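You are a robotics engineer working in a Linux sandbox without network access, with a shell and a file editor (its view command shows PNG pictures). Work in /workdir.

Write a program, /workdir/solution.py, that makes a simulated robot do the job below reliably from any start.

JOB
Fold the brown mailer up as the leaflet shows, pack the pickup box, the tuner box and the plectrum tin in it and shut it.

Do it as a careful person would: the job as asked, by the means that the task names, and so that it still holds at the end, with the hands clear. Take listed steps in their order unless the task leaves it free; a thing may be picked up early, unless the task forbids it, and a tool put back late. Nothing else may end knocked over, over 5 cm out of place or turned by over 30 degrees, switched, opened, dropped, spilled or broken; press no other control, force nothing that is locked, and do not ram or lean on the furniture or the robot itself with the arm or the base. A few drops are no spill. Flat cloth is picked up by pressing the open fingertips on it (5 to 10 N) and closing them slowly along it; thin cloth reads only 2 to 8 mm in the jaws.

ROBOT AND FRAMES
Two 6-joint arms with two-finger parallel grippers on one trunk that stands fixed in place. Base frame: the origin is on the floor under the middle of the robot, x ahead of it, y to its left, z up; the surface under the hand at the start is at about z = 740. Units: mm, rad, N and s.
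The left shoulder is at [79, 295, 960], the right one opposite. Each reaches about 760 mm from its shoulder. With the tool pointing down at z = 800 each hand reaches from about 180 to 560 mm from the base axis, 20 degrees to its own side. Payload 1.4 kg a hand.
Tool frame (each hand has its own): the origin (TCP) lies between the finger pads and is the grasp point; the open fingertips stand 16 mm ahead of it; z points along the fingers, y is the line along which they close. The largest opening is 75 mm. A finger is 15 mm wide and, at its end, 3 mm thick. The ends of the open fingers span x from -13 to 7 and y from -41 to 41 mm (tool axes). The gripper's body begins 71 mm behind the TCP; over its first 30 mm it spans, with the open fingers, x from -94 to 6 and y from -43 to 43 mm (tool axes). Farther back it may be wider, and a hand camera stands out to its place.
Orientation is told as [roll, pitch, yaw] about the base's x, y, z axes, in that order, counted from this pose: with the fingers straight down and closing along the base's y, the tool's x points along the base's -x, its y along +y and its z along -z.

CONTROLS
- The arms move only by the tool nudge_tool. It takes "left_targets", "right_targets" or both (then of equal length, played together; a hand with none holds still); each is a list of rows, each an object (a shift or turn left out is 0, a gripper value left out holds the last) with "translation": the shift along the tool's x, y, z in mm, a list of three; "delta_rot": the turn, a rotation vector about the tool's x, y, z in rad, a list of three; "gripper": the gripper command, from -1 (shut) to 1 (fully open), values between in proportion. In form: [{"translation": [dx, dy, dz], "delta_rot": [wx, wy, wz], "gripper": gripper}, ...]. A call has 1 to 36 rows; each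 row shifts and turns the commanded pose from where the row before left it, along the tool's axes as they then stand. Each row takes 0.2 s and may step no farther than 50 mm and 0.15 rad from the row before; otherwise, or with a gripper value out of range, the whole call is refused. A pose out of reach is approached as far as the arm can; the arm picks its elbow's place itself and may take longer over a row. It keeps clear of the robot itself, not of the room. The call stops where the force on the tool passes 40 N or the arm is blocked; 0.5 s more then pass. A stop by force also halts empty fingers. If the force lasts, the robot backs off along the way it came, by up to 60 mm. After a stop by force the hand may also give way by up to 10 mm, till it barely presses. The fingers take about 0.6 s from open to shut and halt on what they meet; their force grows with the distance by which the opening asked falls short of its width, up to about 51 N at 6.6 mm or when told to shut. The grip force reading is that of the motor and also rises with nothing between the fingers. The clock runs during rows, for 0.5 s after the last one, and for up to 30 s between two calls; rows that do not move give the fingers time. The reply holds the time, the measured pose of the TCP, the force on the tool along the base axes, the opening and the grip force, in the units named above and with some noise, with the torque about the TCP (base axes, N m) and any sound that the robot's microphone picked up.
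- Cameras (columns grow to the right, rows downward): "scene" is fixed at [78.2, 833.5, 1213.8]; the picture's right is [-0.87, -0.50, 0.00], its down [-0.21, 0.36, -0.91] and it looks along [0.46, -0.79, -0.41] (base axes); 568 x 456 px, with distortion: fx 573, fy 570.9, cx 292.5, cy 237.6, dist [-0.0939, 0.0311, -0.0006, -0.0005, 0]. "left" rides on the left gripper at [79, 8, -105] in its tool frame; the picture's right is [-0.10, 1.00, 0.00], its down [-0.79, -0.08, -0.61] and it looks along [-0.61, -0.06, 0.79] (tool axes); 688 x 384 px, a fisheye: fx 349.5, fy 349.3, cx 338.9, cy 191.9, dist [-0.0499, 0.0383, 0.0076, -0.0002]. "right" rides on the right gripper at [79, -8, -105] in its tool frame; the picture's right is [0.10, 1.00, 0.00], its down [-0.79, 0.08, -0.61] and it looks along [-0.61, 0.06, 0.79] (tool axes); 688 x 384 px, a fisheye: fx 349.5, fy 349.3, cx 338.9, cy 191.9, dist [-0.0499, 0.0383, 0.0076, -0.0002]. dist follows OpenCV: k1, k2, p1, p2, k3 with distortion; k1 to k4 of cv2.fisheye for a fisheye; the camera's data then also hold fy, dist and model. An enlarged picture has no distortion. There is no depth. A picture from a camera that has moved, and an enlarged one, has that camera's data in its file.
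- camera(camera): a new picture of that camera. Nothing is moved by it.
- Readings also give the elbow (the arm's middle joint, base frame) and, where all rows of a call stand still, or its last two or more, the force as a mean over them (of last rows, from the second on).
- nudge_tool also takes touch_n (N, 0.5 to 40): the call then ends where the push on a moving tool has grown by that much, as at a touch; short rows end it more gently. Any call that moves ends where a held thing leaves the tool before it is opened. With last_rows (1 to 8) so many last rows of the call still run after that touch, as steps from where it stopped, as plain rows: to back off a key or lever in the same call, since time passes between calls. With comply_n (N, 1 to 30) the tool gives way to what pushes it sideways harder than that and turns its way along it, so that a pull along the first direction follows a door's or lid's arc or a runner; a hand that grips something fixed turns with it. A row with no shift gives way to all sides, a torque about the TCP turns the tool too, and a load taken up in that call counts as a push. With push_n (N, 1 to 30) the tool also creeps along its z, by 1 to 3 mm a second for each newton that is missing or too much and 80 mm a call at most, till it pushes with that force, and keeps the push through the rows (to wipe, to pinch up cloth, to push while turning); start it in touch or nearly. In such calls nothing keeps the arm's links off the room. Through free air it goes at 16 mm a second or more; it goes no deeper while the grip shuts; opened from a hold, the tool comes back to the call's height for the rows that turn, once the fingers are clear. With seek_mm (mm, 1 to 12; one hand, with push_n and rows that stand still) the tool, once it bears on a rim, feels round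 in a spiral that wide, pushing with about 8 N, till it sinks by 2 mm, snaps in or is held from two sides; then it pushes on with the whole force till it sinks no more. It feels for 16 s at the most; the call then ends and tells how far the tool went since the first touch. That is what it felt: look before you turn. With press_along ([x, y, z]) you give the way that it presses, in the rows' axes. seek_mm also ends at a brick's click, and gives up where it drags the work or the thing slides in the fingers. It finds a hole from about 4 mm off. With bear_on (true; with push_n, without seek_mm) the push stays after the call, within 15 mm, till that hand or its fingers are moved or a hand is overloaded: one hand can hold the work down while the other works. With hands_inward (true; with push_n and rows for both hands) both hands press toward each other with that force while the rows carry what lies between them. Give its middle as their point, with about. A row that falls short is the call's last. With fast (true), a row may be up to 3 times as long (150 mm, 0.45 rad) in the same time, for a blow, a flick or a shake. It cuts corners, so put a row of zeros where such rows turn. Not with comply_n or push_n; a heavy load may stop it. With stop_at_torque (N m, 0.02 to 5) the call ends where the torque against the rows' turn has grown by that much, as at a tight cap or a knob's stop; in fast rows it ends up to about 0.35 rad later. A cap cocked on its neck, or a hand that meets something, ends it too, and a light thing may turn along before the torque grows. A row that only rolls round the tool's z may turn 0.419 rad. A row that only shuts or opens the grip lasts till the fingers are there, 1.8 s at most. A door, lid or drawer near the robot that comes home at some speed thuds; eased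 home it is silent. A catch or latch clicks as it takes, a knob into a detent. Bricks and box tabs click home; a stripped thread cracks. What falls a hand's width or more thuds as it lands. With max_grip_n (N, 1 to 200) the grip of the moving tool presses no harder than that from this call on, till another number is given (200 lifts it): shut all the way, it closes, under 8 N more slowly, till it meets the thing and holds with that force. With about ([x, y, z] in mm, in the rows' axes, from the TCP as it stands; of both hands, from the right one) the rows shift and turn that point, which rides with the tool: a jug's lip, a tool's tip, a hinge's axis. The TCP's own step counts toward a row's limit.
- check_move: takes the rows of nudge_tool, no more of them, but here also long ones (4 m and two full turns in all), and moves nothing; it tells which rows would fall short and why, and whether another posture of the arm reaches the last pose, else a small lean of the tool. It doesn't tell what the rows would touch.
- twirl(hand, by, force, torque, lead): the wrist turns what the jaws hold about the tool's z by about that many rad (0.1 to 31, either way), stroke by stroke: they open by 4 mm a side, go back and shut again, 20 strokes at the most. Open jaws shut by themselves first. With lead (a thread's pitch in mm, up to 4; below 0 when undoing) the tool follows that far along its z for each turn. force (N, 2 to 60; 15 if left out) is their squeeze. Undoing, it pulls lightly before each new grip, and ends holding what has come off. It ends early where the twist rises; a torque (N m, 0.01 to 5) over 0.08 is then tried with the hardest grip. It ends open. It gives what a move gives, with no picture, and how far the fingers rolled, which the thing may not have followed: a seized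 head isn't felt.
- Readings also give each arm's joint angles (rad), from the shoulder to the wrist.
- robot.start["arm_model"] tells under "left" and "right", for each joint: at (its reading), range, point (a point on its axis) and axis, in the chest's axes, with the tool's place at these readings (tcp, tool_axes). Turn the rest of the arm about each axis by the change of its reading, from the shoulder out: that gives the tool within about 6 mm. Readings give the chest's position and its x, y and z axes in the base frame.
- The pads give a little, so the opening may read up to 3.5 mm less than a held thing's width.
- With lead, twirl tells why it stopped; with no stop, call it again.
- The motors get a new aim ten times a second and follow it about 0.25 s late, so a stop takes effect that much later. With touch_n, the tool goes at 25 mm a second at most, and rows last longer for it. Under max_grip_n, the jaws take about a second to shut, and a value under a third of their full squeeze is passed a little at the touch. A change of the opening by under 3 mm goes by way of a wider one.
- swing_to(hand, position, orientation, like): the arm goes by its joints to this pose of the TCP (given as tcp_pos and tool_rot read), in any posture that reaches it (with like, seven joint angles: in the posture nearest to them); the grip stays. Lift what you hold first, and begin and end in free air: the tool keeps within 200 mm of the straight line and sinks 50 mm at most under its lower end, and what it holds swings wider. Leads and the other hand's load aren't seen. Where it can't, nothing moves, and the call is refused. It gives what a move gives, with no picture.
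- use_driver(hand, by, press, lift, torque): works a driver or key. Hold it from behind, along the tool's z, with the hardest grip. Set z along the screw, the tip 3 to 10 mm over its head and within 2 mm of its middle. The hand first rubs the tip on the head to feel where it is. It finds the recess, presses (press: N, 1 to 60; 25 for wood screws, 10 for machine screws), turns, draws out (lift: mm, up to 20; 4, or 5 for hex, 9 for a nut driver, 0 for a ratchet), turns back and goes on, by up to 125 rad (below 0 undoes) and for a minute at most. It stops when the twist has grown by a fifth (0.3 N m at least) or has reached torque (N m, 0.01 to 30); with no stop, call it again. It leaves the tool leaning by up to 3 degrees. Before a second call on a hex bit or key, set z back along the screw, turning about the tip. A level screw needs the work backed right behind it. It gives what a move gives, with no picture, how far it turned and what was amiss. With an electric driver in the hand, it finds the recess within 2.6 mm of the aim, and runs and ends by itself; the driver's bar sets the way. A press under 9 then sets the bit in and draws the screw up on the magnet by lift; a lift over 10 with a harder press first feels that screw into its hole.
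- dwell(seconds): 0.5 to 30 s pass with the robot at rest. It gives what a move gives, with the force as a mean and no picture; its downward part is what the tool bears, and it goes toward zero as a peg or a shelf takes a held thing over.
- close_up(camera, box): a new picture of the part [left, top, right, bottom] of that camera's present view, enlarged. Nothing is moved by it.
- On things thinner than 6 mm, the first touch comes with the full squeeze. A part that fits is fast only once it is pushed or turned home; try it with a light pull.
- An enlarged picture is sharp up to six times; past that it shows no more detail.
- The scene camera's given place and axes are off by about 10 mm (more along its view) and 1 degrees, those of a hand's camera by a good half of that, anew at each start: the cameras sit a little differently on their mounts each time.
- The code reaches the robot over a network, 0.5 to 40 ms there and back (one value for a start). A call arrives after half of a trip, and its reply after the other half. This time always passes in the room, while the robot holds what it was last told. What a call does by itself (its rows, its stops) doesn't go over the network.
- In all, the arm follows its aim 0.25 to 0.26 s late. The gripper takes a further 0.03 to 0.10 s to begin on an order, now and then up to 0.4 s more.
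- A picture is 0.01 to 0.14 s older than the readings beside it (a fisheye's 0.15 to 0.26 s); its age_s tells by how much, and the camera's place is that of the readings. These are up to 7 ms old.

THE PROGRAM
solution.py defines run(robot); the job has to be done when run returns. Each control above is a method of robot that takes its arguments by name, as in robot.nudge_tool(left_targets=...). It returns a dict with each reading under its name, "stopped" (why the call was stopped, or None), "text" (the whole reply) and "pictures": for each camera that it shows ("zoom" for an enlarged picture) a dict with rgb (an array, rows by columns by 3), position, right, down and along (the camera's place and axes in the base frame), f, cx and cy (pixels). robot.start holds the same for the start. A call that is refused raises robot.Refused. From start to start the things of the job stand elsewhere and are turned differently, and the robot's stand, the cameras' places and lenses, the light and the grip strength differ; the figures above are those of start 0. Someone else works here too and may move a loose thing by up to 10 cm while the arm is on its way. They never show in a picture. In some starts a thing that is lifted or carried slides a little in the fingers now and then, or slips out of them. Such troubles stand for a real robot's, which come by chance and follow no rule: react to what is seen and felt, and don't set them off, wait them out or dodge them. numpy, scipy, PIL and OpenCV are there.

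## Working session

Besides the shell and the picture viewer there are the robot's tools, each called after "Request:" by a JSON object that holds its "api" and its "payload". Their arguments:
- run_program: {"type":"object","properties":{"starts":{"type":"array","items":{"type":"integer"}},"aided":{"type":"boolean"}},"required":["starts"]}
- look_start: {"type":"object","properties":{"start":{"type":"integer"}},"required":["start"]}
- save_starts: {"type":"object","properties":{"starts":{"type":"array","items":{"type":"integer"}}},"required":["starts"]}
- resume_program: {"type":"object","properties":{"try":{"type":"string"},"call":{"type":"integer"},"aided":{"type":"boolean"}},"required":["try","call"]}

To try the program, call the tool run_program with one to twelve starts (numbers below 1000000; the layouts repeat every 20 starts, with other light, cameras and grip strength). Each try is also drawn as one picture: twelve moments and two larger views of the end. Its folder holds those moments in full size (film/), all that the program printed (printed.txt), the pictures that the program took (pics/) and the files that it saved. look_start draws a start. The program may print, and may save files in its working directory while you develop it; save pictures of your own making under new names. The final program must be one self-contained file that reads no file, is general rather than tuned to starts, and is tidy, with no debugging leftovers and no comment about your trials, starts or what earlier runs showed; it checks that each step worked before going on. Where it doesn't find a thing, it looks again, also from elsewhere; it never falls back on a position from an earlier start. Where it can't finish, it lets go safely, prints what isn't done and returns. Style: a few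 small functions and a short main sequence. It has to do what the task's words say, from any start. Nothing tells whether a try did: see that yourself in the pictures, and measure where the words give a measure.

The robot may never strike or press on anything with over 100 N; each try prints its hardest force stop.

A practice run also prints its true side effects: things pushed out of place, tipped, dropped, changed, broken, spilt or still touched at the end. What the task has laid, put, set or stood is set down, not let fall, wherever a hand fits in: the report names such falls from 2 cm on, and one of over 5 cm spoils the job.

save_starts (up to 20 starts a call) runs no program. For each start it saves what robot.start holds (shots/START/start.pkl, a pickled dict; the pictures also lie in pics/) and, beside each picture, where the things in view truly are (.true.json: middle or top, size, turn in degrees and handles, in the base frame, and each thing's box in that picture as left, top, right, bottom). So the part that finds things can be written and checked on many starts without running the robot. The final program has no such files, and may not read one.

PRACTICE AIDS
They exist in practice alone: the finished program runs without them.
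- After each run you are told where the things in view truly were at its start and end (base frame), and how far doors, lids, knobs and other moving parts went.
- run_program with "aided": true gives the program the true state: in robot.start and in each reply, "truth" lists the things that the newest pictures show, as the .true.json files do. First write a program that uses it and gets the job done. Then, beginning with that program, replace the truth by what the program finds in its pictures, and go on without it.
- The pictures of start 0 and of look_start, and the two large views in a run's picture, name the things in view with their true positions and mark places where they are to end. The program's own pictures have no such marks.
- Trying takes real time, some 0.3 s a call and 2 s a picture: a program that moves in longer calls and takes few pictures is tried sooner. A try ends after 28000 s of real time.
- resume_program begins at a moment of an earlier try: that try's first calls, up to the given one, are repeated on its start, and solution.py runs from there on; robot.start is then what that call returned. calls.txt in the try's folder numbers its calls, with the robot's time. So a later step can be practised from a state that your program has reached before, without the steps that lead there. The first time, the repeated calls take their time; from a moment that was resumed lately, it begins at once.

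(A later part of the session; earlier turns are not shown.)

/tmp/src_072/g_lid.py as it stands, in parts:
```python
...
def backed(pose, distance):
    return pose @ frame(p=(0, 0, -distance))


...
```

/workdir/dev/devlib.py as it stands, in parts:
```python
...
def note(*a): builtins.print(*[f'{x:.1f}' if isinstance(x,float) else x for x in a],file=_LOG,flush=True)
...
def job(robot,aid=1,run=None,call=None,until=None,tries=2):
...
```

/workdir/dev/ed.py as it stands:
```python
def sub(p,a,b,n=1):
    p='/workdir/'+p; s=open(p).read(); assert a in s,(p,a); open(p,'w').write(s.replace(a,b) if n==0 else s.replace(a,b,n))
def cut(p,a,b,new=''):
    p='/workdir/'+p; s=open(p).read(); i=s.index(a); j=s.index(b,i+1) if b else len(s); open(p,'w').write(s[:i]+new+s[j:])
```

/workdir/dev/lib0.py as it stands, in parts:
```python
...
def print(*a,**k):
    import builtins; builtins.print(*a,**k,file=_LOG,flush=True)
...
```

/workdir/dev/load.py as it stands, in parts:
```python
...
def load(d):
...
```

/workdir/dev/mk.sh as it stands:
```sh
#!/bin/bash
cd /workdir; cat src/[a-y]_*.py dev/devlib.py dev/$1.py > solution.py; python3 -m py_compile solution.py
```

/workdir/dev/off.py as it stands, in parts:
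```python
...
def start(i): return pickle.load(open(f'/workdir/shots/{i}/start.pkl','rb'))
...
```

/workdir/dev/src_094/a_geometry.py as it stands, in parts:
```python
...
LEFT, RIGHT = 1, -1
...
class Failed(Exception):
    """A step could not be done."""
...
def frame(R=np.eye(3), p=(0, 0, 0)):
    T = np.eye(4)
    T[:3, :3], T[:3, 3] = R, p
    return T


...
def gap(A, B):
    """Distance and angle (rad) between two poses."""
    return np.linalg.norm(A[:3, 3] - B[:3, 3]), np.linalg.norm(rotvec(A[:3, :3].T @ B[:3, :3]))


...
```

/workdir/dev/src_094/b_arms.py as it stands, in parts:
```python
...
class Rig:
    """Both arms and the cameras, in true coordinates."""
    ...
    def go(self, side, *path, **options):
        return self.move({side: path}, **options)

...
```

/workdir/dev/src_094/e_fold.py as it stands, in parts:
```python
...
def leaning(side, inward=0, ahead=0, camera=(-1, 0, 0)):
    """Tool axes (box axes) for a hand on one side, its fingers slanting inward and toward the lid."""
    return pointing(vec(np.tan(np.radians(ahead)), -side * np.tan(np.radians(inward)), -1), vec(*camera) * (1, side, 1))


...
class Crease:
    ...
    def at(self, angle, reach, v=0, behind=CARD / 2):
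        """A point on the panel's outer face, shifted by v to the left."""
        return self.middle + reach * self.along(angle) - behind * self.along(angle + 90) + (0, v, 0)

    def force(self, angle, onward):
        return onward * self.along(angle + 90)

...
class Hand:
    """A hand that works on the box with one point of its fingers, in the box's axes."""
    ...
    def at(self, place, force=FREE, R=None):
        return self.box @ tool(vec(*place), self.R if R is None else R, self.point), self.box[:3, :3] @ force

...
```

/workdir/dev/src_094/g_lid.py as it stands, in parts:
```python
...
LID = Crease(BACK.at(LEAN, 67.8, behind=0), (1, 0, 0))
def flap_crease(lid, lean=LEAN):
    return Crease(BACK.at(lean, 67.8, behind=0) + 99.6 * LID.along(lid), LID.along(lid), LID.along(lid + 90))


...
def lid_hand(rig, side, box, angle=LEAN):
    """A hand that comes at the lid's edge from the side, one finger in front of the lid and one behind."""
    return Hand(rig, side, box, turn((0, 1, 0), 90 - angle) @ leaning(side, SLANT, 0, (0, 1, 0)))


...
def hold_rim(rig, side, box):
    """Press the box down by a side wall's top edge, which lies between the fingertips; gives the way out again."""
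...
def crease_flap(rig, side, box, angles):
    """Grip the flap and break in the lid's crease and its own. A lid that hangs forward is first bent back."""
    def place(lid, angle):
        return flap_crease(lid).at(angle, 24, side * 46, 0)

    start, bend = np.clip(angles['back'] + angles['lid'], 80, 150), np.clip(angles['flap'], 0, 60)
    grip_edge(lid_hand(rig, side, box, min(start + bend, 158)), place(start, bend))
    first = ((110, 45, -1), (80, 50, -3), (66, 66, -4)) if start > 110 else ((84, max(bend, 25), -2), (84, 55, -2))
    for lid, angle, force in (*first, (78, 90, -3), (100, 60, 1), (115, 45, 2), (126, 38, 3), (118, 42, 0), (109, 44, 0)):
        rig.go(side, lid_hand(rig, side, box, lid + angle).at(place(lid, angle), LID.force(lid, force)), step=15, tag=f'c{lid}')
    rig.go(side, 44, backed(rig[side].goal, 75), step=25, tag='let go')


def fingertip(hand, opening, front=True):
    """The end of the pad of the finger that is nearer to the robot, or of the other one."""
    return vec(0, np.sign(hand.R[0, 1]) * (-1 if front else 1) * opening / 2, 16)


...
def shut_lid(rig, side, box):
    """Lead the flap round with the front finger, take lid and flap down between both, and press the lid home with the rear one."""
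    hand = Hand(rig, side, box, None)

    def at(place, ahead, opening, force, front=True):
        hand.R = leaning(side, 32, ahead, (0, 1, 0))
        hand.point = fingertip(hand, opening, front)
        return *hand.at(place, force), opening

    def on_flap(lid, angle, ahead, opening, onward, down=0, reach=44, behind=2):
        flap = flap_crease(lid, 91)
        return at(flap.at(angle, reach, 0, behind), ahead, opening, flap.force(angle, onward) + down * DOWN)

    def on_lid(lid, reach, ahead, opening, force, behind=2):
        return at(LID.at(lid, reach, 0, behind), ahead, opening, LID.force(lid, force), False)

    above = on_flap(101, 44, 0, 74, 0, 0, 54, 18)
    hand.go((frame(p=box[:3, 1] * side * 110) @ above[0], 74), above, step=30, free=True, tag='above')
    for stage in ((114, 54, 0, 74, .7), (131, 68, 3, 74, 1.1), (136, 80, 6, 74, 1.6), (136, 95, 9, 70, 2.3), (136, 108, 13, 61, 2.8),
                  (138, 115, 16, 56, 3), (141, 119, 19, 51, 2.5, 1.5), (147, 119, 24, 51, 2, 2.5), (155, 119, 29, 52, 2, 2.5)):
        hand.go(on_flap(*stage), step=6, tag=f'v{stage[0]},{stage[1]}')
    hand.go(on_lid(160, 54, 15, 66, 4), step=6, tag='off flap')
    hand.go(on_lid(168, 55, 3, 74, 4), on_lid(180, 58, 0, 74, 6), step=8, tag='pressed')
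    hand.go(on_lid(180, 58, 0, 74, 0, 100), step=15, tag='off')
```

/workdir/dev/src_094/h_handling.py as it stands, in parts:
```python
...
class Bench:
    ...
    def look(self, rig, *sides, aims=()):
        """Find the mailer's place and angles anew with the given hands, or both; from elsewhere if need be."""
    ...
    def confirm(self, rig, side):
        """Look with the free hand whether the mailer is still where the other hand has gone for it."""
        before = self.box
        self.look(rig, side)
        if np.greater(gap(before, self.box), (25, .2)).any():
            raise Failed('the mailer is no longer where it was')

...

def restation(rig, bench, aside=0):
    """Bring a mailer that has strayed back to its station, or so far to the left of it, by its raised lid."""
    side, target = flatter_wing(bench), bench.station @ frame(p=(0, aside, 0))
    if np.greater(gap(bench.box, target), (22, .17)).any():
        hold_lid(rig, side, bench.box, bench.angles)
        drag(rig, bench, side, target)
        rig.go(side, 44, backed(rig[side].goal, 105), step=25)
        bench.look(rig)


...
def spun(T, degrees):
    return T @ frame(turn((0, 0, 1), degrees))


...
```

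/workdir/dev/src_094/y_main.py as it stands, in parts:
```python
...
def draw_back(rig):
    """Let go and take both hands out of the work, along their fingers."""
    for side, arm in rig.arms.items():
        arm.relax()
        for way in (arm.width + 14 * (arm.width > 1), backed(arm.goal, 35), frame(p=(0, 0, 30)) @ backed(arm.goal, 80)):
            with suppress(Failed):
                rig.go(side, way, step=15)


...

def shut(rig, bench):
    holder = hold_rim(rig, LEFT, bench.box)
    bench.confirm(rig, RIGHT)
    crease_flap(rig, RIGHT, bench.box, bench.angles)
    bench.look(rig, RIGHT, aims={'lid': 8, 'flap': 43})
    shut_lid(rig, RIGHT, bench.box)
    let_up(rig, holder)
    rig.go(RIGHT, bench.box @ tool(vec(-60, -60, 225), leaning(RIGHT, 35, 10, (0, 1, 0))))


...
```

```bash
cd /workdir; dev/py - <<'E'
from ed import *
sub('src/g_lid.py',"""(131, 68, 3, 74, 1.1), (136, 80, 6, 74, 1.6), (136, 95, 9, 70, 2.3), (136, 108, 13, 61, 2.8),
                  (138, 115, 16, 56, 3), (141, 119, 19, 51, 2.5, 1.5), (147, 119, 24, 51, 2, 2.5), (155, 119, 29, 52, 2, 2.5)):""",
"""(130, 70, 3, 64, 1.1), (135, 82, 6, 64, 1.6), (136, 95, 9, 60, 2.3), (136, 108, 13, 55, 2.8),
                  (138, 115, 16, 55, 3), (141, 119, 19, 51, 2.5, 1.5), (147, 119, 24, 51, 2, 2.5), (155, 119, 29, 52, 2, 2.5)):""")
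sub('src/g_lid.py',"""min(start + bend, 158)), place(start, bend))
    first = ((110, 45, -1), (80, 50, -3), (66, 66, -4)) if start > 110 else""","""min(start + bend, 148)), place(start, bend), distance=105 if start < 105 else 75)
    first = ((110, 45, -1), (80, 50, -3), (66, 66, -4)) if start > 122 else""")
sub('src/y_main.py',"""        for way in (arm.width + 14 * (arm.width > 1), backed(arm.goal, 35), frame(p=(0, 0, 30)) @ backed(arm.goal, 80)):""",
"""        parted = arm.width > 1
        for way in (arm.width + 14 * parted, backed(arm.goal, 30), 75 * parted, frame(p=(0, 0, 30)) @ backed(arm.goal, 80)):""")
sub('src/y_main.py',"""def shut(rig, bench):
    holder = hold_rim(rig, LEFT, bench.box)
    bench.confirm(rig, RIGHT)
    crease_flap(rig, RIGHT, bench.box, bench.angles)
    bench.look(rig, RIGHT, aims={'lid': 8, 'flap': 43})
""","""def shut(rig, bench):
    restation(rig, bench, slack=(35, .25))
    angles = bench.angles
    holder = hold_rim(rig, LEFT, bench.box)
    bench.confirm(rig, RIGHT)
    if angles['back'] + angles['lid'] < 106 or angles['flap'] < 50:
        crease_flap(rig, RIGHT, bench.box, {**bench.angles, 'flap': angles['flap']})
        bench.look(rig, RIGHT, aims={'lid': 8, 'flap': 43})
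""")
sub('src/h_handling.py',"""def restation(rig, bench, aside=0):""","""def restation(rig, bench, aside=0, slack=(22, .17)):""")
sub('src/h_handling.py',"""gap(bench.box, target), (22, .17)).any():
        hold_lid""","""gap(bench.box, target), slack).any():
        hold_lid""")
E
grep -n "f=90\|f=92" runs/094_start1001/log.txt | tail -3; sed -n 1,58p src/d_mailer.py; cat dev/dry.py; python3 - <<'E'
import json,glob
for i in range(20):
    t=[t for t in json.load(open(f'/workdir/shots/{i}/pics/000_scene.true.json')) if t['name']=='brown mailer'][0] if isinstance(json.load(open(f'/workdir/shots/{i}/pics/000_scene.true.json')),list) else None
    print(i,t and t['centre'],end='; ')
E
```

```text
297:[518]look [388.  -33.5  -0.7] q28 f=90 | err [-0.8 -0.4  0.1]
303:[524]c78 l:-1,88,62 e1,2,-2 F-3,4,23 w14 r:62,-49,171 e6,-2,-0 F-0,1,2 w2 bm@384,-27,741,0,0 tb@397,-26,769,-1,0 pt@393,-25,786,2,0 tf=90 l=-11
372:[599]look [341.5 -45.  -23. ] q25 f=92 l=9 f=52 lw=114 rw=137 | err [-3.  -0.8  1.8] lw:103 rw:103
# ---------------------------------------------------------------- the mailer while it is folded

def blank_map():
    """The flat blank in cells of 1 mm, each with its panel's number, or -1."""
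    cells = np.full((420, 480), -1, 'i1')
    for k, (*_, outline) in enumerate(PANELS.values()):
        cv2.fillPoly(cells, [np.int32(vec(*outline) + (125, 240))[:, ::-1]], k)
    return cells


def panel_at(u, v, cells=blank_map()):
    return cells[np.clip(u + 125.5, 0, 419).astype(int), np.clip(v + 240.5, 0, 479).astype(int)]


def card_edges():
    """Points along all cut edges and creases: their panels, places and directions, and whether they lie on a crease."""
    rows = []
    for k, (*_, outline) in enumerate(PANELS.values()):
        for point, normal in zip(*spread(zip(outline, np.roll(outline, -1, 0)), 7, CARD / 2)):
            beyond = panel_at(*point[:2] + 2 * normal[:2] * np.sign(normal[:2] @ (point[:2] - np.mean(outline, 0))))
            if beyond < 0 or PARENTS[beyond] != k:
                rows.append((k, point.astype('f4'), np.cross(normal, (0, 0, 1)).astype('f4'), beyond == PARENTS[k]))
    return map(np.array, zip(*rows))


OWNERS, POINTS, WAYS, ON_CREASE = card_edges()
BENDS = {'floor': (0, 0), 'front': (-4, 120), 'back': (-4, 120), 'lid': (-20, 100), 'flap': (-4, 120), 'ear': (-24, 128),
         'outer': (0, 96), 'top': (0, 92), 'inner': (0, 92), 'wing': (-72, 176)}
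LEAST, MOST = vec(*[BENDS[name.split()[-1]] for name in PANELS]).T


class Edges:
    """How much each pixel of a view looks like an edge of card, for each of twelve directions."""

    def __init__(self, rig, view):
        self.view, self.clear, other = view, view.clear(), rig.arms[-view.arm.side]
        *fingers, body, wrist = hand_shape(other.width)
        for part in (*fingers, np.vstack([body, wrist, (-44, 45, -260), (-44, -45, -260)])):
            cv2.fillConvexPoly(self.clear, cv2.convexHull(view.pixels(apply(other.pose, part)).astype('i4')), 0)
        self.clear[[0, -1]] = self.clear[:, [0, -1]] = 0
        w, r = view.tints()
        brown = cv2.erode(((abs(w - .1) < .3) & (abs(r - .03) < .14)).astype('f4'), np.ones((3, 3)))
        brown = cv2.dilate(brown, np.ones((9, 9)))
        (light_y, light_x), (warmth_y, warmth_x) = np.gradient(view.light / .06), np.gradient(view.warmth / .04)
        xx, yy, xy = (cv2.Sobel(view.light / .08, -1, *order) for order in ((2, 0), (0, 2), (1, 1)))
        y, x = np.mgrid[-4:5, -4:5]
        self.maps = np.zeros((12, *w.shape), 'f4')
        for k in range(12):
            c, s = float(cos(15 * k)), float(sin(15 * k))
            line = np.exp(-(x * c + y * s) ** 2 / 12.5) * np.maximum(1 - abs(y * c - x * s), 0)
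            across = c * light_y - s * light_x, c * warmth_y - s * warmth_x, s * s * xx + c * c * yy - 2 * s * c * xy
            energy = sum(cv2.filter2D(image, -1, line / line.sum()) ** 2 for image in across)
            energy = cv2.GaussianBlur(energy / (1 + energy), (0, 0), .8)
            self.maps[k] = (energy - .8 * cv2.blur(energy, (15, 15))) * brown

    def shown(self, box, angles):
        """For each row of angles: the places and directions of the edge points, and how well the camera sees each."""
        moves, panels = folded(angles), np.arange(len(PANELS))[:, None]
"""dry.py [starts]: whole job with perfect arms and scripted outcomes; prints reach misses"""
import sys,pickle,os,numpy as np,glob
d='/tmp/fk'+''.join(sys.argv[1:2]); os.makedirs(d,exist_ok=True); os.chdir(d)
def one(n):
    G={}; exec(compile(open('/workdir/solution.py').read(),'solution.py','exec'),G); S=G['S']; S['fake']=1
    st=pickle.load(open(f"/workdir/shots/{n}/start.pkl",'rb')); D=pickle.load(open('/workdir/dev/benches.pkl','rb'))[n]
    class Fake:
        Refused=ValueError
        def __init__(s): s.arms={sd:G['Arm'](sd,st) for sd in(1,-1)}; s.t=0; s.start={**st,**s.reply()}
        def reply(s):
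            r={'stopped':None,'text':'','time_s':float(s.t)}
            for a in s.arms.values():
                T=a.chain(a.joints)[0]; n=a.name; q=np.zeros(7); q[a.JOINTS]=a.joints
                r.update({n+'_tcp_pos':T[:3,3],n+'_tool_rot':G['Rotation'].from_matrix(T[:3,:3]*[-1,1,-1]).as_euler('xyz'),n+'_joint angles':q,n+'_grip_width':a.width,n+'_ft_force':[0,0,0],n+'_grasp_force':0})
            return r
        def dwell(s,seconds): s.t+=seconds; return s.reply()
        def nudge_tool(s,**k):
            for a in s.arms.values():
                for row in k.get(a.name+'_targets',[]):
                    t,w=np.array(row['translation']),np.array(row.get('delta_rot',[0,0,0]))
                    assert np.linalg.norm(t)<=50 and np.linalg.norm(w)<=.15,row
                    a.joints=a.solve(a.chain(a.joints)[0]@G['offset'](np.r_[t,w]),a.joints)[0]
                    if "gripper" in row: a.width=max(2,(row["gripper"]+1)*37.5)
            s.t+=.5+.2*max(len(v) for q,v in k.items() if 'targets' in q); return s.reply()
    rig=S['rig']=G['Rig'](G['Spy'](Fake()))
    for h in(1,-1): rig[h].errors=D['errors'][h]; rig[h].card=(0,0)
    C=pickle.load(open('/workdir/dev/benches.pkl','rb'))[n]; B=G['Bench']; b=B.__new__(B); b.things=C['things']; b.hold=None; b.box=S['box']=D['box']; b.angles=dict.fromkeys(G['PANELS'],0)
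    b.room=G['Room'].__new__(G['Room']); b.room.room=C['room']; b.lane=b.room.lane(); b.station=G['on_table'](G['WORK_X'],b.lane,0)
    A=dict(b.angles); N=G['NAME']; LV={}
    def wrap(f,g):
        o=G[f]
        def w(*a,**k): r=o(*a,**k); A.update(g(*a)); return r
        G[f]=w
    wrap('start_walls',lambda *a:{'back':38,'front':13,'left wing':24,'right wing':24}); wrap('fold_back',lambda *a:{'back':83}); wrap('fold_front',lambda *a:{'front':83})
    wrap('fold_ear',lambda r,s,bx,w,*a:{f"{N[s]} {'front' if w is G['FRONT'] else 'back'} ear":82,'front':66,'back':69,'lid':-12,**({'right wing':-2} if os.environ.get('FLAT') else {})}); wrap('flatten_wing',lambda r,s,*a:{N[s]+' wing':9,'back':85})
    wrap('fold_side',lambda r,s,*a:setattr(r,'clicks',r.clicks+1) or {N[s]+' outer':90,N[s]+' inner':90,N[s]+' top':88}); wrap('fold_wing',lambda r,s,*a:{N[s]+' wing':100}); wrap('crease_flap',lambda *a:{'flap':42,'lid':20}); wrap('shut_lid',lambda *a:{'lid':93,'flap':88})
    G['sight_mailer']=lambda rig,v,box,ang,aims:(S.__setitem__('box',box),(box,dict(A)))[1]; G['Rig'].look=lambda s,side:None; G['truthing']=lambda n:''; G['mark']=lambda *a:0
    G['sight_thing']=lambda v,name,level=0:(1.,b.box if level else b.things[name]); G['Grasp'].is_kept=lambda *a:True
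    try:
        for s in G['steps'](rig,b):
            if os.environ.get('MOVE') and s[0].startswith('packing'):
                u,v,yaw=eval(os.environ['MOVE']); k=s[0][12:]; b.things[k]=G['on_table'](G['WORK_X']+u,b.lane+v*(1 if 'pickup' in k else -1),yaw*(-1 if 'pickup' in k else 1))
            G['attempt'](rig,b,*s)
    finally:
        L=open('log.txt').read().split('\n'); out=[]; job=''
        for i,l in enumerate(L):
            if l.startswith('=='): job=l[3:20]
            if l.startswith('['): tag=l.split()[0].split(']')[1]
            if 'FAR' in l:
                import re; m=float(re.search(r'\] ([\d.]+) \[',l)[1])
                if m>4: out.append(f"{job.rsplit(' ',2)[0]}/{tag if L[i-1][0]=='[' else '?'}:{l.split()[2][0]}{m:.0f}")
            if 'TROUBLE' in l: out.append(l[:50])
            if os.environ.get('MOVE') and l.startswith('pick '): out.append(' '.join(l.split()[3:]))
        print(n,'lane',b.lane,'t',round(rig.reply['time_s']),'calls',rig.robot.n,'; '.join(out),flush=True)
for n in map(int,sys.argv[1:] or '0 1 2 3 5 7 9 11 12 13 14 17'.split()): one(n)
0 None; 1 None; 2 None; 3 None; 4 None; 5 None; 6 None; 7 None; 8 None; 9 None; 10 None; 11 None; 12 None; 13 None; 14 None; 15 None; 16 None; 17 None; 18 None; 19 None; 
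```

```bash
cd /workdir; dev/py - <<'E'
from ed import *
sub('src/y_main.py',"""    angles = bench.angles
    holder = hold_rim""","""    holder = hold_rim""")
sub('src/y_main.py',"""    if angles['back'] + angles['lid'] < 106 or angles['flap'] < 50:
        crease_flap(rig, RIGHT, bench.box, {**bench.angles, 'flap': angles['flap']})""","""    if bench.angles['back'] + bench.angles['lid'] < 106 or bench.angles['flap'] < 50:
        crease_flap(rig, RIGHT, bench.box, bench.angles)""")
E
python3 - <<'E'
import json,glob
for i in range(20):
    J=json.load(open(glob.glob(f'/workdir/shots/{i}/pics/*scene.true.json')[0])); L=J if isinstance(J,list) else next(v for v in J.values() if isinstance(v,list))
    print(i,[t['centre'][:2] for t in L if t['name']=='brown mailer'],end='; ')
E
```

```text
0 [[378.0, 131.0]]; 1 [[295.0, -7.0]]; 2 [[373.0, 4.0]]; 3 [[311.0, 18.0]]; 4 [[350.0, 23.0]]; 5 [[351.0, 14.0]]; 6 [[374.0, -3.0]]; 7 [[371.0, -60.0]]; 8 [[371.0, 98.0]]; 9 [[267.0, 1.0]]; 10 [[395.0, 80.0]]; 11 [[306.0, 58.0]]; 12 [[317.0, -33.0]]; 13 [[351.0, -18.0]]; 14 [[406.0, -94.0]]; 15 [[315.0, -21.0]]; 16 [[309.0, 84.0]]; 17 [[281.0, 31.0]]; 18 [[305.0, -50.0]]; 19 [[289.0, 92.0]]; 
```

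```bash
cd /workdir; cat > dev/e31.py <<'E'
_mv=Rig.move
def mv(s,paths,tag='',**k):
    """my own faults, to try the retries"""
    r=_mv(s,paths,tag=tag,**k); I=S.get('faults',[]); side=next(iter(paths))
    if I and I[0]=='side' and tag=='rolled':
        I.pop(0); raise Failed('INJECT side')
    if I and (I[0],tag) in(('A','v138,115'),('C','v155,119')):
        f=I.pop(0); s.go(side,74,backed(s[side].goal,110),step=15); raise Failed('INJECT '+f)
    if I and I[0]=='L' and tag=='c78':
        I.pop(0)
        for lid,angle,force in((66,66,-4),(74,100,-3)): s.go(side,lid_hand(s,side,S['box'],lid+angle).at(flap_crease(lid).at(angle,24,side*46,0),LID.force(lid,force)),step=15,tag='L')
    if I and I[0]=='B' and tag=='v130,70':
        I.pop(0); h=Hand(s,side,S['box'],leaning(side,32,0,(0,1,0))); h.point=fingertip(h,74,False)
        h.go(74,*[h.at(LID.at(a,66,0,2),LID.force(a,3)) for a in (135,150,165,176)],step=8,tag='B'); h.go(h.at(LID.at(176,66,0,120)),step=15); raise Failed('INJECT B')
    return r
Rig.move=mv
_shut=shut
def shut(rig,bench):
    I=S.get('faults',[])
    if I and I[0]=='S':
        I.pop(0); here=bench.station; bench.station=spun(frame(p=(-30,-25,0))@here,-15); note('INJECT S'); restation(rig,bench,slack=(1,1)); bench.station=here; note('back again')
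    _shut(rig,bench)
def run(robot):
    S['both']=1; t=[t for t in robot.start['truth'] if t['name']=='brown mailer'][0]['centre']
    plan={(317,-33):'L',(351,-18):'C',(315,-21):'B',(281,31):'A',(305,-50):'AS',(289,92):'L',(267,1):'C',(311,18):'B',(374,-3):'S',(395,80):'CS',(371,98):'',(309,84):['side','A']}
    S['faults']=list(next((v for k,v in plan.items() if np.hypot(k[0]-t[0],k[1]-t[1])<2),[])); note('faults',S['faults'])
    job(robot,0,tries=4)
E
dev/mk.sh e28; OMP_NUM_THREADS=1 python3 dev/dry.py 1 9 14; dev/mk.sh e31
```

```text
1 lane -35 t 854 calls 313 shutting the/bear:r6; shutting the/c126:r10
9 lane 75 t 837 calls 302 the right side/flat:r6; the right side/off:r5
14 lane -10 t 826 calls 291 shutting the/c126:r10
```

Request:
{"api": "run_program", "payload": {"starts": [110012,120013,130015,140017,150018,160019,170009,180003,190006,200010,210008,220016], "aided": true}}

```text
start 110012: the program ran to its end; ended at 1041 s after 482 calls; force stops 0; side effects: none; picture: runs/095_start110012/film.png
truly, at the start (base frame, mm): brown mailer middle [317.0, -33.0, 741.0], turned -92.0 degrees; pickup box middle [497.0, 174.0, 749.0], turned -105.0 degrees; brown mailer inside top [321.0, -33.0, 743.0], turned -92.0 degrees; tuner box middle [376.0, -358.0, 748.0], turned -161.0 degrees; plectrum tin middle [565.0, -305.0, 748.0], turned -151.0 degrees; brown mailer left outer wall middle [321.0, 89.0, 741.0], turned to -0.0 degrees (shut 90.0, open 0.0); brown mailer left wall top middle [323.0, 127.0, 741.0], turned to -0.0 degrees (shut 90.0, open 0.0); brown mailer left front ear middle [237.0, 78.0, 741.0], turned to -0.0 degrees (shut 90.0, open 0.0); brown mailer left inner wall middle [324.0, 163.0, 741.0], turned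 to -0.0 degrees (shut 90.0, open 0.0); brown mailer left back ear middle [405.0, 71.0, 741.0], turned to 0.0 degrees (shut 90.0, open 0.0); brown mailer right inner wall middle [309.0, -229.0, 741.0], turned to -0.0 degrees (shut 90.0, open 0.0); brown mailer right wall top middle [310.0, -193.0, 741.0], turned to -0.0 degrees (shut 90.0, open 0.0); brown mailer front wall middle [231.0, -30.0, 741.0], turned to 0.0 degrees (shut 90.0, open 0.0); brown mailer back wall middle [402.0, -37.0, 741.0], turned to -0.0 degrees (shut 90.0, open 0.0); brown mailer right outer wall middle [312.0, -156.0, 741.0], turned to -0.0 degrees (shut 90.0, open 0.0); brown mailer left lid wing middle [489.0, 62.0, 741.0], turned to 0.0 degrees (shut 90.0, open 0.0)
truly, at the end (base frame, mm): brown mailer middle [391.0, -24.0, 741.0], turned -94.0 degrees; brown mailer right wall top middle [385.0, -109.0, 810.0], turned to 88.9 degrees (shut 90.0, open 0.0); brown mailer left wall top middle [398.0, 61.0, 809.0], turned to 93.0 degrees (shut 90.0, open 0.0); brown mailer right outer wall middle [385.0, -112.0, 776.0], turned to 89.6 degrees (shut 90.0, open 0.0); brown mailer left outer wall middle [398.0, 64.0, 776.0], turned to 89.6 degrees (shut 90.0, open 0.0); brown mailer right inner wall middle [386.0, -105.0, 777.0], turned to 90.4 degrees (shut 90.0, open 0.0); brown mailer right lid wing middle [391.0, -95.0, 783.0], turned to 103.0 degrees (shut 90.0, open 0.0); brown mailer left inner wall middle [397.0, 57.0, 776.0], turned to 86.4 degrees (shut 90.0, open 0.0); brown mailer left lid wing middle [402.0, 47.0, 783.0], turned to 103.0 degrees (shut 90.0, open 0.0); brown mailer front wall middle [339.0, -20.0, 775.0], turned to 88.8 degrees (shut 90.0, open 0.0); brown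 mailer lid middle [395.0, -24.0, 807.0], turned to 94.0 degrees (shut 90.0, open 0.0); brown mailer tuck flap middle [344.0, -20.0, 775.0], turned to 85.3 degrees (shut 90.0, open 0.0); brown mailer back wall middle [444.0, -28.0, 776.0], turned to 88.5 degrees (shut 90.0, open 0.0); red plug middle [333.0, -425.0, 747.0], turned -90.0 degrees; red patch lead middle [234.0, -455.0, 743.0]; teal t-shirt middle [321.0, 451.0, 784.0]
truly, parts that move: brown mailer left outer wall turns from 90 (shut) to 0 (open) degrees: -0 at the start, -0 to 90.4 on the way, 89.6 at the end; brown mailer left wall top turns from 90 (shut) to 0 (open) degrees: -0 at the start, -1.6 to 94.3 on the way, 93 at the end; brown mailer left front ear turns from 90 (shut) to 0 (open) degrees: -0 at the start, -4.4 to 158.2 on the way, 89.4 at the end; brown mailer left inner wall turns from 90 (shut) to 0 (open) degrees: -0 at the start, -0.1 to 138.7 on the way, 86.4 at the end; brown mailer left back ear turns from 90 (shut) to 0 (open) degrees: 0 at the start, -22.8 to 146.3 on the way, 89.4 at the end; brown mailer right inner wall turns from 90 (shut) to 0 (open) degrees: -0 at the start, -0.1 to 135.8 on the way, 90.4 at the end; brown mailer right wall top turns from 90 (shut) to 0 (open) degrees: -0 at the start, -1.7 to 91.3 on the way, 88.9 at the end; brown mailer front wall turns from 90 (shut) to 0 (open) degrees: 0 at the start, 0 to 137 on the way, 88.8 at the end

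start 120013: the program ran to its end; ended at 1301 s after 658 calls; force stops 0; side effects: none; picture: runs/095_start120013/film.png
truly, at the start (base frame, mm): brown mailer middle [351.0, -18.0, 741.0], turned -121.0 degrees; pickup box middle [529.0, 73.0, 749.0], turned -16.0 degrees; brown mailer inside top [354.0, -20.0, 743.0], turned -121.0 degrees; tuner box middle [397.0, -294.0, 748.0], turned -138.0 degrees; plectrum tin middle [505.0, -309.0, 748.0], turned 53.0 degrees; teal t-shirt middle [321.0, 401.0, 784.0]; brown mailer right inner wall middle [251.0, -187.0, 741.0], turned to -0.0 degrees (shut 90.0, open 0.0); brown mailer right back ear middle [368.0, -153.0, 741.0], turned to 0.0 degrees (shut 90.0, open 0.0); brown mailer right wall top middle [269.0, -156.0, 741.0], turned to -0.0 degrees (shut 90.0, open 0.0); brown mailer right lid wing middle [444.0, -192.0, 741.0], turned to 0.0 degrees (shut 90.0, open 0.0); brown mailer right outer wall middle [289.0, -123.0, 741.0], turned to -0.0 degrees (shut 90.0, open 0.0); red plug middle [333.0, -475.0, 747.0], turned -90.0 degrees; red patch lead middle [234.0, -505.0, 743.0]; red plug middle [333.0, -535.0, 747.0], turned -90.0 degrees; brown mailer right front ear middle [224.0, -68.0, 741.0], turned to -0.0 degrees (shut 90.0, open 0.0); brown mailer back wall middle [425.0, -62.0, 741.0], turned to -0.0 degrees (shut 90.0, open 0.0)
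truly, at the end (base frame, mm): brown mailer middle [409.0, -75.0, 741.0], turned -94.0 degrees; brown mailer right wall top middle [403.0, -160.0, 810.0], turned to 86.9 degrees (shut 90.0, open 0.0); brown mailer left wall top middle [415.0, 10.0, 809.0], turned to 92.6 degrees (shut 90.0, open 0.0); brown mailer right front ear middle [371.0, -158.0, 776.0], turned to 89.4 degrees (shut 90.0, open 0.0); brown mailer left front ear middle [383.0, 12.0, 776.0], turned to 89.7 degrees (shut 90.0, open 0.0); brown mailer right outer wall middle [402.0, -163.0, 776.0], turned to 89.6 degrees (shut 90.0, open 0.0); brown mailer right inner wall middle [403.0, -156.0, 777.0], turned to 92.5 degrees (shut 90.0, open 0.0); brown mailer right lid wing middle [406.0, -146.0, 783.0], turned to 102.9 degrees (shut 90.0, open 0.0); brown mailer left outer wall middle [415.0, 13.0, 776.0], turned to 89.6 degrees (shut 90.0, open 0.0); brown mailer left inner wall middle [415.0, 6.0, 776.0], turned to 86.8 degrees (shut 90.0, open 0.0); brown mailer left lid wing middle [416.0, -4.0, 783.0], turned to 102.9 degrees (shut 90.0, open 0.0); brown mailer lid middle [409.0, -75.0, 807.0], turned to 91.4 degrees (shut 90.0, open 0.0); brown mailer front wall middle [355.0, -71.0, 775.0], turned to 85.1 degrees (shut 90.0, open 0.0); brown mailer tuck flap middle [360.0, -72.0, 775.0], turned to 88.1 degrees (shut 90.0, open 0.0); brown mailer back wall middle [460.0, -79.0, 776.0], turned to 91.1 degrees (shut 90.0, open 0.0); red plug middle [333.0, -475.0, 747.0], turned -90.0 degrees
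truly, parts that move: brown mailer right inner wall turns from 90 (shut) to 0 (open) degrees: -0 at the start, -0 to 137.1 on the way, 92.5 at the end; brown mailer right back ear turns from 90 (shut) to 0 (open) degrees: 0 at the start, -31.6 to 144.6 on the way, 89.5 at the end; brown mailer right wall top turns from 90 (shut) to 0 (open) degrees: -0 at the start, -1.6 to 90.4 on the way, 86.9 at the end; brown mailer right lid wing turns from 90 (shut) to 0 (open) degrees: 0 at the start, 0 to 172 on the way, 102.9 at the end; brown mailer right outer wall turns from 90 (shut) to 0 (open) degrees: -0 at the start, -0 to 90.4 on the way, 89.6 at the end; brown mailer right front ear turns from 90 (shut) to 0 (open) degrees: -0 at the start, -0 to 157.5 on the way, 89.4 at the end; brown mailer back wall turns from 90 (shut) to 0 (open) degrees: -0 at the start, -0 to 148 on the way, 91.1 at the end; brown mailer left front ear turns from 90 (shut) to 0 (open) degrees: -0 at the start, -0 to 156.3 on the way, 89.7 at the end
Trouble with shutting the lid: INJECT C

start 130015: the program ran to its end; ended at 1259 s after 623 calls; force stops 0; side effects: none; picture: runs/095_start130015/film.png
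truly, at the start (base frame, mm): brown mailer middle [315.0, -21.0, 741.0], turned -71.0 degrees; pickup box middle [466.0, 276.0, 749.0], turned 121.0 degrees; brown mailer inside top [319.0, -20.0, 743.0], turned -71.0 degrees; tuner box middle [484.0, -162.0, 748.0], turned -4.0 degrees; plectrum tin middle [591.0, -224.0, 748.0], turned -114.0 degrees; brown mailer right front ear middle [271.0, -151.0, 741.0], turned to -0.0 degrees (shut 90.0, open 0.0); brown mailer right outer wall middle [355.0, -137.0, 741.0], turned to -0.0 degrees (shut 90.0, open 0.0); brown mailer right wall top middle [367.0, -173.0, 741.0], turned to -0.0 degrees (shut 90.0, open 0.0); brown mailer right inner wall middle [379.0, -207.0, 741.0], turned to -0.0 degrees (shut 90.0, open 0.0); brown mailer front wall middle [234.0, -49.0, 741.0], turned to 0.0 degrees (shut 90.0, open 0.0); brown mailer right back ear middle [429.0, -96.0, 741.0], turned to 0.0 degrees (shut 90.0, open 0.0); brown mailer left outer wall middle [275.0, 94.0, 741.0], turned to -0.0 degrees (shut 90.0, open 0.0); brown mailer left wall top middle [263.0, 130.0, 741.0], turned to -0.0 degrees (shut 90.0, open 0.0); brown mailer left front ear middle [200.0, 53.0, 741.0], turned to -0.0 degrees (shut 90.0, open 0.0); brown mailer left inner wall middle [251.0, 164.0, 741.0], turned to -0.0 degrees (shut 90.0, open 0.0); brown mailer back wall middle [396.0, 6.0, 741.0], turned to -0.0 degrees (shut 90.0, open 0.0)
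truly, at the end (base frame, mm): brown mailer middle [370.0, 45.0, 741.0], turned -96.0 degrees; pickup box middle [384.0, 46.0, 752.0], turned 83.0 degrees; brown mailer inside top [374.0, 45.0, 743.0], turned -96.0 degrees; tuner box middle [380.0, 46.0, 769.0], turned 85.0 degrees; plectrum tin middle [383.0, 45.0, 786.0], turned 84.0 degrees; brown mailer right lid wing middle [363.0, -26.0, 826.0], turned to 102.9 degrees (shut 90.0, open 0.0); brown mailer right wall top middle [361.0, -39.0, 810.0], turned to 89.1 degrees (shut 90.0, open 0.0); brown mailer left lid wing middle [378.0, 116.0, 826.0], turned to 102.9 degrees (shut 90.0, open 0.0); brown mailer left wall top middle [378.0, 130.0, 809.0], turned to 92.9 degrees (shut 90.0, open 0.0); brown mailer tuck flap middle [321.0, 51.0, 879.0], turned to 41.5 degrees (shut 90.0, open 0.0); brown mailer left front ear middle [350.0, 133.0, 774.0], turned to 90.0 degrees (shut 90.0, open 0.0); brown mailer right outer wall middle [360.0, -43.0, 776.0], turned to 89.6 degrees (shut 90.0, open 0.0); brown mailer right inner wall middle [361.0, -36.0, 776.0], turned to 90.3 degrees (shut 90.0, open 0.0); brown mailer left outer wall middle [379.0, 134.0, 776.0], turned to 89.6 degrees (shut 90.0, open 0.0); brown mailer left inner wall middle [378.0, 126.0, 776.0], turned to 86.5 degrees (shut 90.0, open 0.0); brown mailer lid middle [387.0, 44.0, 844.0], turned to 48.4 degrees (shut 90.0, open 0.0)
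truly, parts that move: brown mailer right front ear turns from 90 (shut) to 0 (open) degrees: -0 at the start, -4.6 to 158.4 on the way, 89.5 at the end; brown mailer right outer wall turns from 90 (shut) to 0 (open) degrees: -0 at the start, -0 to 90.5 on the way, 89.6 at the end; brown mailer right wall top turns from 90 (shut) to 0 (open) degrees: -0 at the start, -0 to 97.4 on the way, 89.1 at the end; brown mailer right inner wall turns from 90 (shut) to 0 (open) degrees: -0 at the start, -0 to 110.3 on the way, 90.3 at the end; brown mailer front wall turns from 90 (shut) to 0 (open) degrees: 0 at the start, 0 to 137.1 on the way, 91.1 at the end; brown mailer right back ear turns from 90 (shut) to 0 (open) degrees: 0 at the start, -9.4 to 146.4 on the way, 89.4 at the end; brown mailer left outer wall turns from 90 (shut) to 0 (open) degrees: -0 at the start, -0 to 90.5 on the way, 89.6 at the end; brown mailer left wall top turns from 90 (shut) to 0 (open) degrees: -0 at the start, -1.7 to 94.3 on the way, 92.9 at the end
Trouble with shutting the lid: INJECT B

start 140017: the program ran to its end; ended at 1074 s after 509 calls; force stops 0; side effects: none; picture: runs/095_start140017/film.png
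truly, at the start (base frame, mm): brown mailer middle [281.0, 31.0, 741.0], turned -97.0 degrees; pickup box middle [490.0, 221.0, 749.0], turned -110.0 degrees; brown mailer inside top [285.0, 31.0, 743.0], turned -97.0 degrees; tuner box middle [310.0, -313.0, 748.0], turned 168.0 degrees; plectrum tin middle [494.0, -205.0, 748.0], turned 118.0 degrees; brown mailer right back ear middle [351.0, -86.0, 741.0], turned to 0.0 degrees (shut 90.0, open 0.0); brown mailer right inner wall middle [256.0, -164.0, 741.0], turned to -0.0 degrees (shut 90.0, open 0.0); brown mailer right wall top middle [261.0, -127.0, 741.0], turned to -0.0 degrees (shut 90.0, open 0.0); brown mailer right lid wing middle [436.0, -92.0, 741.0], turned to 0.0 degrees (shut 90.0, open 0.0); brown mailer right outer wall middle [266.0, -90.0, 741.0], turned to -0.0 degrees (shut 90.0, open 0.0); brown mailer front wall middle [197.0, 42.0, 741.0], turned to 0.0 degrees (shut 90.0, open 0.0); brown mailer left outer wall middle [297.0, 153.0, 741.0], turned to -0.0 degrees (shut 90.0, open 0.0); brown mailer left front ear middle [212.0, 149.0, 741.0], turned to -0.0 degrees (shut 90.0, open 0.0); brown mailer back wall middle [366.0, 20.0, 741.0], turned to -0.0 degrees (shut 90.0, open 0.0); brown mailer left back ear middle [379.0, 127.0, 741.0], turned to 0.0 degrees (shut 90.0, open 0.0); brown mailer left wall top middle [302.0, 190.0, 741.0], turned to -0.0 degrees (shut 90.0, open 0.0)
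truly, at the end (base frame, mm): brown mailer middle [394.0, 29.0, 741.0], turned -94.0 degrees; brown mailer right wall top middle [387.0, -56.0, 810.0], turned to 88.2 degrees (shut 90.0, open 0.0); brown mailer left wall top middle [400.0, 114.0, 809.0], turned to 92.7 degrees (shut 90.0, open 0.0); brown mailer left front ear middle [370.0, 116.0, 775.0], turned to 89.8 degrees (shut 90.0, open 0.0); brown mailer right outer wall middle [387.0, -59.0, 776.0], turned to 89.6 degrees (shut 90.0, open 0.0); brown mailer right inner wall middle [388.0, -52.0, 777.0], turned to 91.2 degrees (shut 90.0, open 0.0); brown mailer left outer wall middle [401.0, 117.0, 776.0], turned to 89.6 degrees (shut 90.0, open 0.0); brown mailer right lid wing middle [390.0, -42.0, 783.0], turned to 103.1 degrees (shut 90.0, open 0.0); brown mailer left inner wall middle [400.0, 110.0, 776.0], turned to 86.6 degrees (shut 90.0, open 0.0); brown mailer left lid wing middle [401.0, 100.0, 783.0], turned to 103.1 degrees (shut 90.0, open 0.0); brown mailer lid middle [394.0, 29.0, 807.0], turned to 91.5 degrees (shut 90.0, open 0.0); brown mailer front wall middle [341.0, 33.0, 775.0], turned to 87.7 degrees (shut 90.0, open 0.0); brown mailer tuck flap middle [345.0, 33.0, 774.0], turned to 88.1 degrees (shut 90.0, open 0.0); brown mailer back wall middle [445.0, 25.0, 776.0], turned to 91.1 degrees (shut 90.0, open 0.0); red plug middle [333.0, -375.0, 747.0], turned -90.0 degrees; teal t-shirt middle [321.0, 501.0, 784.0]
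truly, parts that move: brown mailer right back ear turns from 90 (shut) to 0 (open) degrees: 0 at the start, -25.3 to 140.1 on the way, 89.5 at the end; brown mailer right inner wall turns from 90 (shut) to 0 (open) degrees: -0 at the start, -0 to 109.3 on the way, 91.2 at the end; brown mailer right wall top turns from 90 (shut) to 0 (open) degrees: -0 at the start, -0.1 to 89.9 on the way, 88.2 at the end; brown mailer right lid wing turns from 90 (shut) to 0 (open) degrees: 0 at the start, 0 to 172 on the way, 103.1 at the end; brown mailer right outer wall turns from 90 (shut) to 0 (open) degrees: -0 at the start, -0 to 90.5 on the way, 89.6 at the end; brown mailer front wall turns from 90 (shut) to 0 (open) degrees: 0 at the start, 0 to 136.6 on the way, 87.7 at the end; brown mailer left outer wall turns from 90 (shut) to 0 (open) degrees: -0 at the start, -0 to 90.4 on the way, 89.6 at the end; brown mailer left front ear turns from 90 (shut) to 0 (open) degrees: -0 at the start, -3.7 to 156.7 on the way, 89.8 at the end
Trouble with shutting the lid: INJECT A

start 150018: the program ran to its end; ended at 1242 s after 611 calls; force stops 0; side effects: none; picture: runs/095_start150018/film.png
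truly, at the start (base frame, mm): brown mailer middle [305.0, -50.0, 741.0], turned -101.0 degrees; pickup box middle [478.0, 164.0, 749.0], turned 109.0 degrees; brown mailer inside top [309.0, -51.0, 743.0], turned -101.0 degrees; tuner box middle [249.0, -350.0, 748.0], turned -177.0 degrees; plectrum tin middle [537.0, -254.0, 748.0], turned 71.0 degrees; brown mailer left front ear middle [243.0, 72.0, 741.0], turned to -0.0 degrees (shut 90.0, open 0.0); brown mailer left outer wall middle [328.0, 70.0, 741.0], turned to -0.0 degrees (shut 90.0, open 0.0); brown mailer front wall middle [221.0, -34.0, 741.0], turned to 0.0 degrees (shut 90.0, open 0.0); brown mailer left wall top middle [336.0, 107.0, 741.0], turned to -0.0 degrees (shut 90.0, open 0.0); brown mailer left inner wall middle [343.0, 143.0, 741.0], turned to -0.0 degrees (shut 90.0, open 0.0); brown mailer left back ear middle [408.0, 40.0, 741.0], turned to 0.0 degrees (shut 90.0, open 0.0); brown mailer back wall middle [389.0, -66.0, 741.0], turned to -0.0 degrees (shut 90.0, open 0.0); brown mailer right inner wall middle [267.0, -243.0, 741.0], turned to -0.0 degrees (shut 90.0, open 0.0); brown mailer right front ear middle [202.0, -139.0, 741.0], turned to -0.0 degrees (shut 90.0, open 0.0); brown mailer right wall top middle [274.0, -207.0, 741.0], turned to -0.0 degrees (shut 90.0, open 0.0); brown mailer right back ear middle [367.0, -172.0, 741.0], turned to 0.0 degrees (shut 90.0, open 0.0)
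truly, at the end (base frame, mm): brown mailer middle [350.0, -46.0, 741.0], turned -118.0 degrees; pickup box middle [371.0, -59.0, 752.0], turned 66.0 degrees; brown mailer inside top [354.0, -48.0, 743.0], turned -118.0 degrees; tuner box middle [371.0, -58.0, 769.0], turned -115.0 degrees; plectrum tin middle [376.0, -61.0, 786.0], turned 62.0 degrees; brown mailer right lid wing middle [327.0, -114.0, 848.0], turned to 103.2 degrees (shut 90.0, open 0.0); brown mailer right wall top middle [310.0, -121.0, 810.0], turned to 88.7 degrees (shut 90.0, open 0.0); brown mailer tuck flap middle [340.0, -40.0, 911.0], turned to 57.6 degrees (shut 90.0, open 0.0); brown mailer left lid wing middle [393.0, 12.0, 848.0], turned to 103.5 degrees (shut 90.0, open 0.0); brown mailer right outer wall middle [309.0, -124.0, 776.0], turned to 89.6 degrees (shut 90.0, open 0.0); brown mailer right inner wall middle [312.0, -118.0, 777.0], turned to 90.7 degrees (shut 90.0, open 0.0); brown mailer left wall top middle [390.0, 29.0, 809.0], turned to 92.5 degrees (shut 90.0, open 0.0); brown mailer left front ear middle [364.0, 43.0, 774.0], turned to 89.4 degrees (shut 90.0, open 0.0); brown mailer lid middle [380.0, -62.0, 857.0], turned to 18.3 degrees (shut 90.0, open 0.0); brown mailer left outer wall middle [392.0, 32.0, 776.0], turned to 89.6 degrees (shut 90.0, open 0.0); brown mailer left inner wall middle [388.0, 26.0, 776.0], turned to 86.9 degrees (shut 90.0, open 0.0)
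truly, parts that move: brown mailer left front ear turns from 90 (shut) to 0 (open) degrees: -0 at the start, -3.7 to 151.8 on the way, 89.4 at the end; brown mailer left outer wall turns from 90 (shut) to 0 (open) degrees: -0 at the start, -0 to 90.4 on the way, 89.6 at the end; brown mailer front wall turns from 90 (shut) to 0 (open) degrees: 0 at the start, 0 to 136.5 on the way, 88.8 at the end; brown mailer left wall top turns from 90 (shut) to 0 (open) degrees: -0 at the start, -0 to 94.3 on the way, 92.5 at the end; brown mailer left inner wall turns from 90 (shut) to 0 (open) degrees: -0 at the start, -0 to 134.3 on the way, 86.9 at the end; brown mailer left back ear turns from 90 (shut) to 0 (open) degrees: 0 at the start, -22 to 141.3 on the way, 89.5 at the end; brown mailer back wall turns from 90 (shut) to 0 (open) degrees: -0 at the start, -0.1 to 144.5 on the way, 90.9 at the end; brown mailer right inner wall turns from 90 (shut) to 0 (open) degrees: -0 at the start, -0 to 135.4 on the way, 90.7 at the end
Trouble with shutting the lid: INJECT A
Trouble with shutting the lid: the mailer is not to be seen
Trouble with shutting the lid: the mailer is not to be seen
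Trouble with shutting the lid: the mailer is not to be seen

start 160019: the program ran to its end; ended at 1075 s after 519 calls; force stops 0; side effects: none; picture: runs/095_start160019/film.png
truly, at the start (base frame, mm): brown mailer middle [289.0, 92.0, 741.0], turned -102.0 degrees; pickup box middle [528.0, 280.0, 749.0], turned -129.0 degrees; brown mailer inside top [293.0, 91.0, 743.0], turned -102.0 degrees; tuner box middle [362.0, -179.0, 748.0], turned -133.0 degrees; plectrum tin middle [504.0, -154.0, 748.0], turned -39.0 degrees; brown mailer left back ear middle [392.0, 180.0, 741.0], turned to 0.0 degrees (shut 90.0, open 0.0); brown mailer left outer wall middle [313.0, 212.0, 741.0], turned to -0.0 degrees (shut 90.0, open 0.0); brown mailer left wall top middle [320.0, 248.0, 741.0], turned to -0.0 degrees (shut 90.0, open 0.0); brown mailer left inner wall middle [328.0, 284.0, 741.0], turned to -0.0 degrees (shut 90.0, open 0.0); brown mailer back wall middle [373.0, 75.0, 741.0], turned to -0.0 degrees (shut 90.0, open 0.0); brown mailer left lid wing middle [474.0, 158.0, 741.0], turned to 0.0 degrees (shut 90.0, open 0.0); brown mailer left front ear middle [228.0, 214.0, 741.0], turned to -0.0 degrees (shut 90.0, open 0.0); yellow plug middle [323.0, -445.0, 745.0], turned -90.0 degrees; yellow power lead middle [235.0, -475.0, 743.0]; red plug middle [333.0, -385.0, 747.0], turned -90.0 degrees; yellow plug middle [323.0, -505.0, 745.0], turned -90.0 degrees
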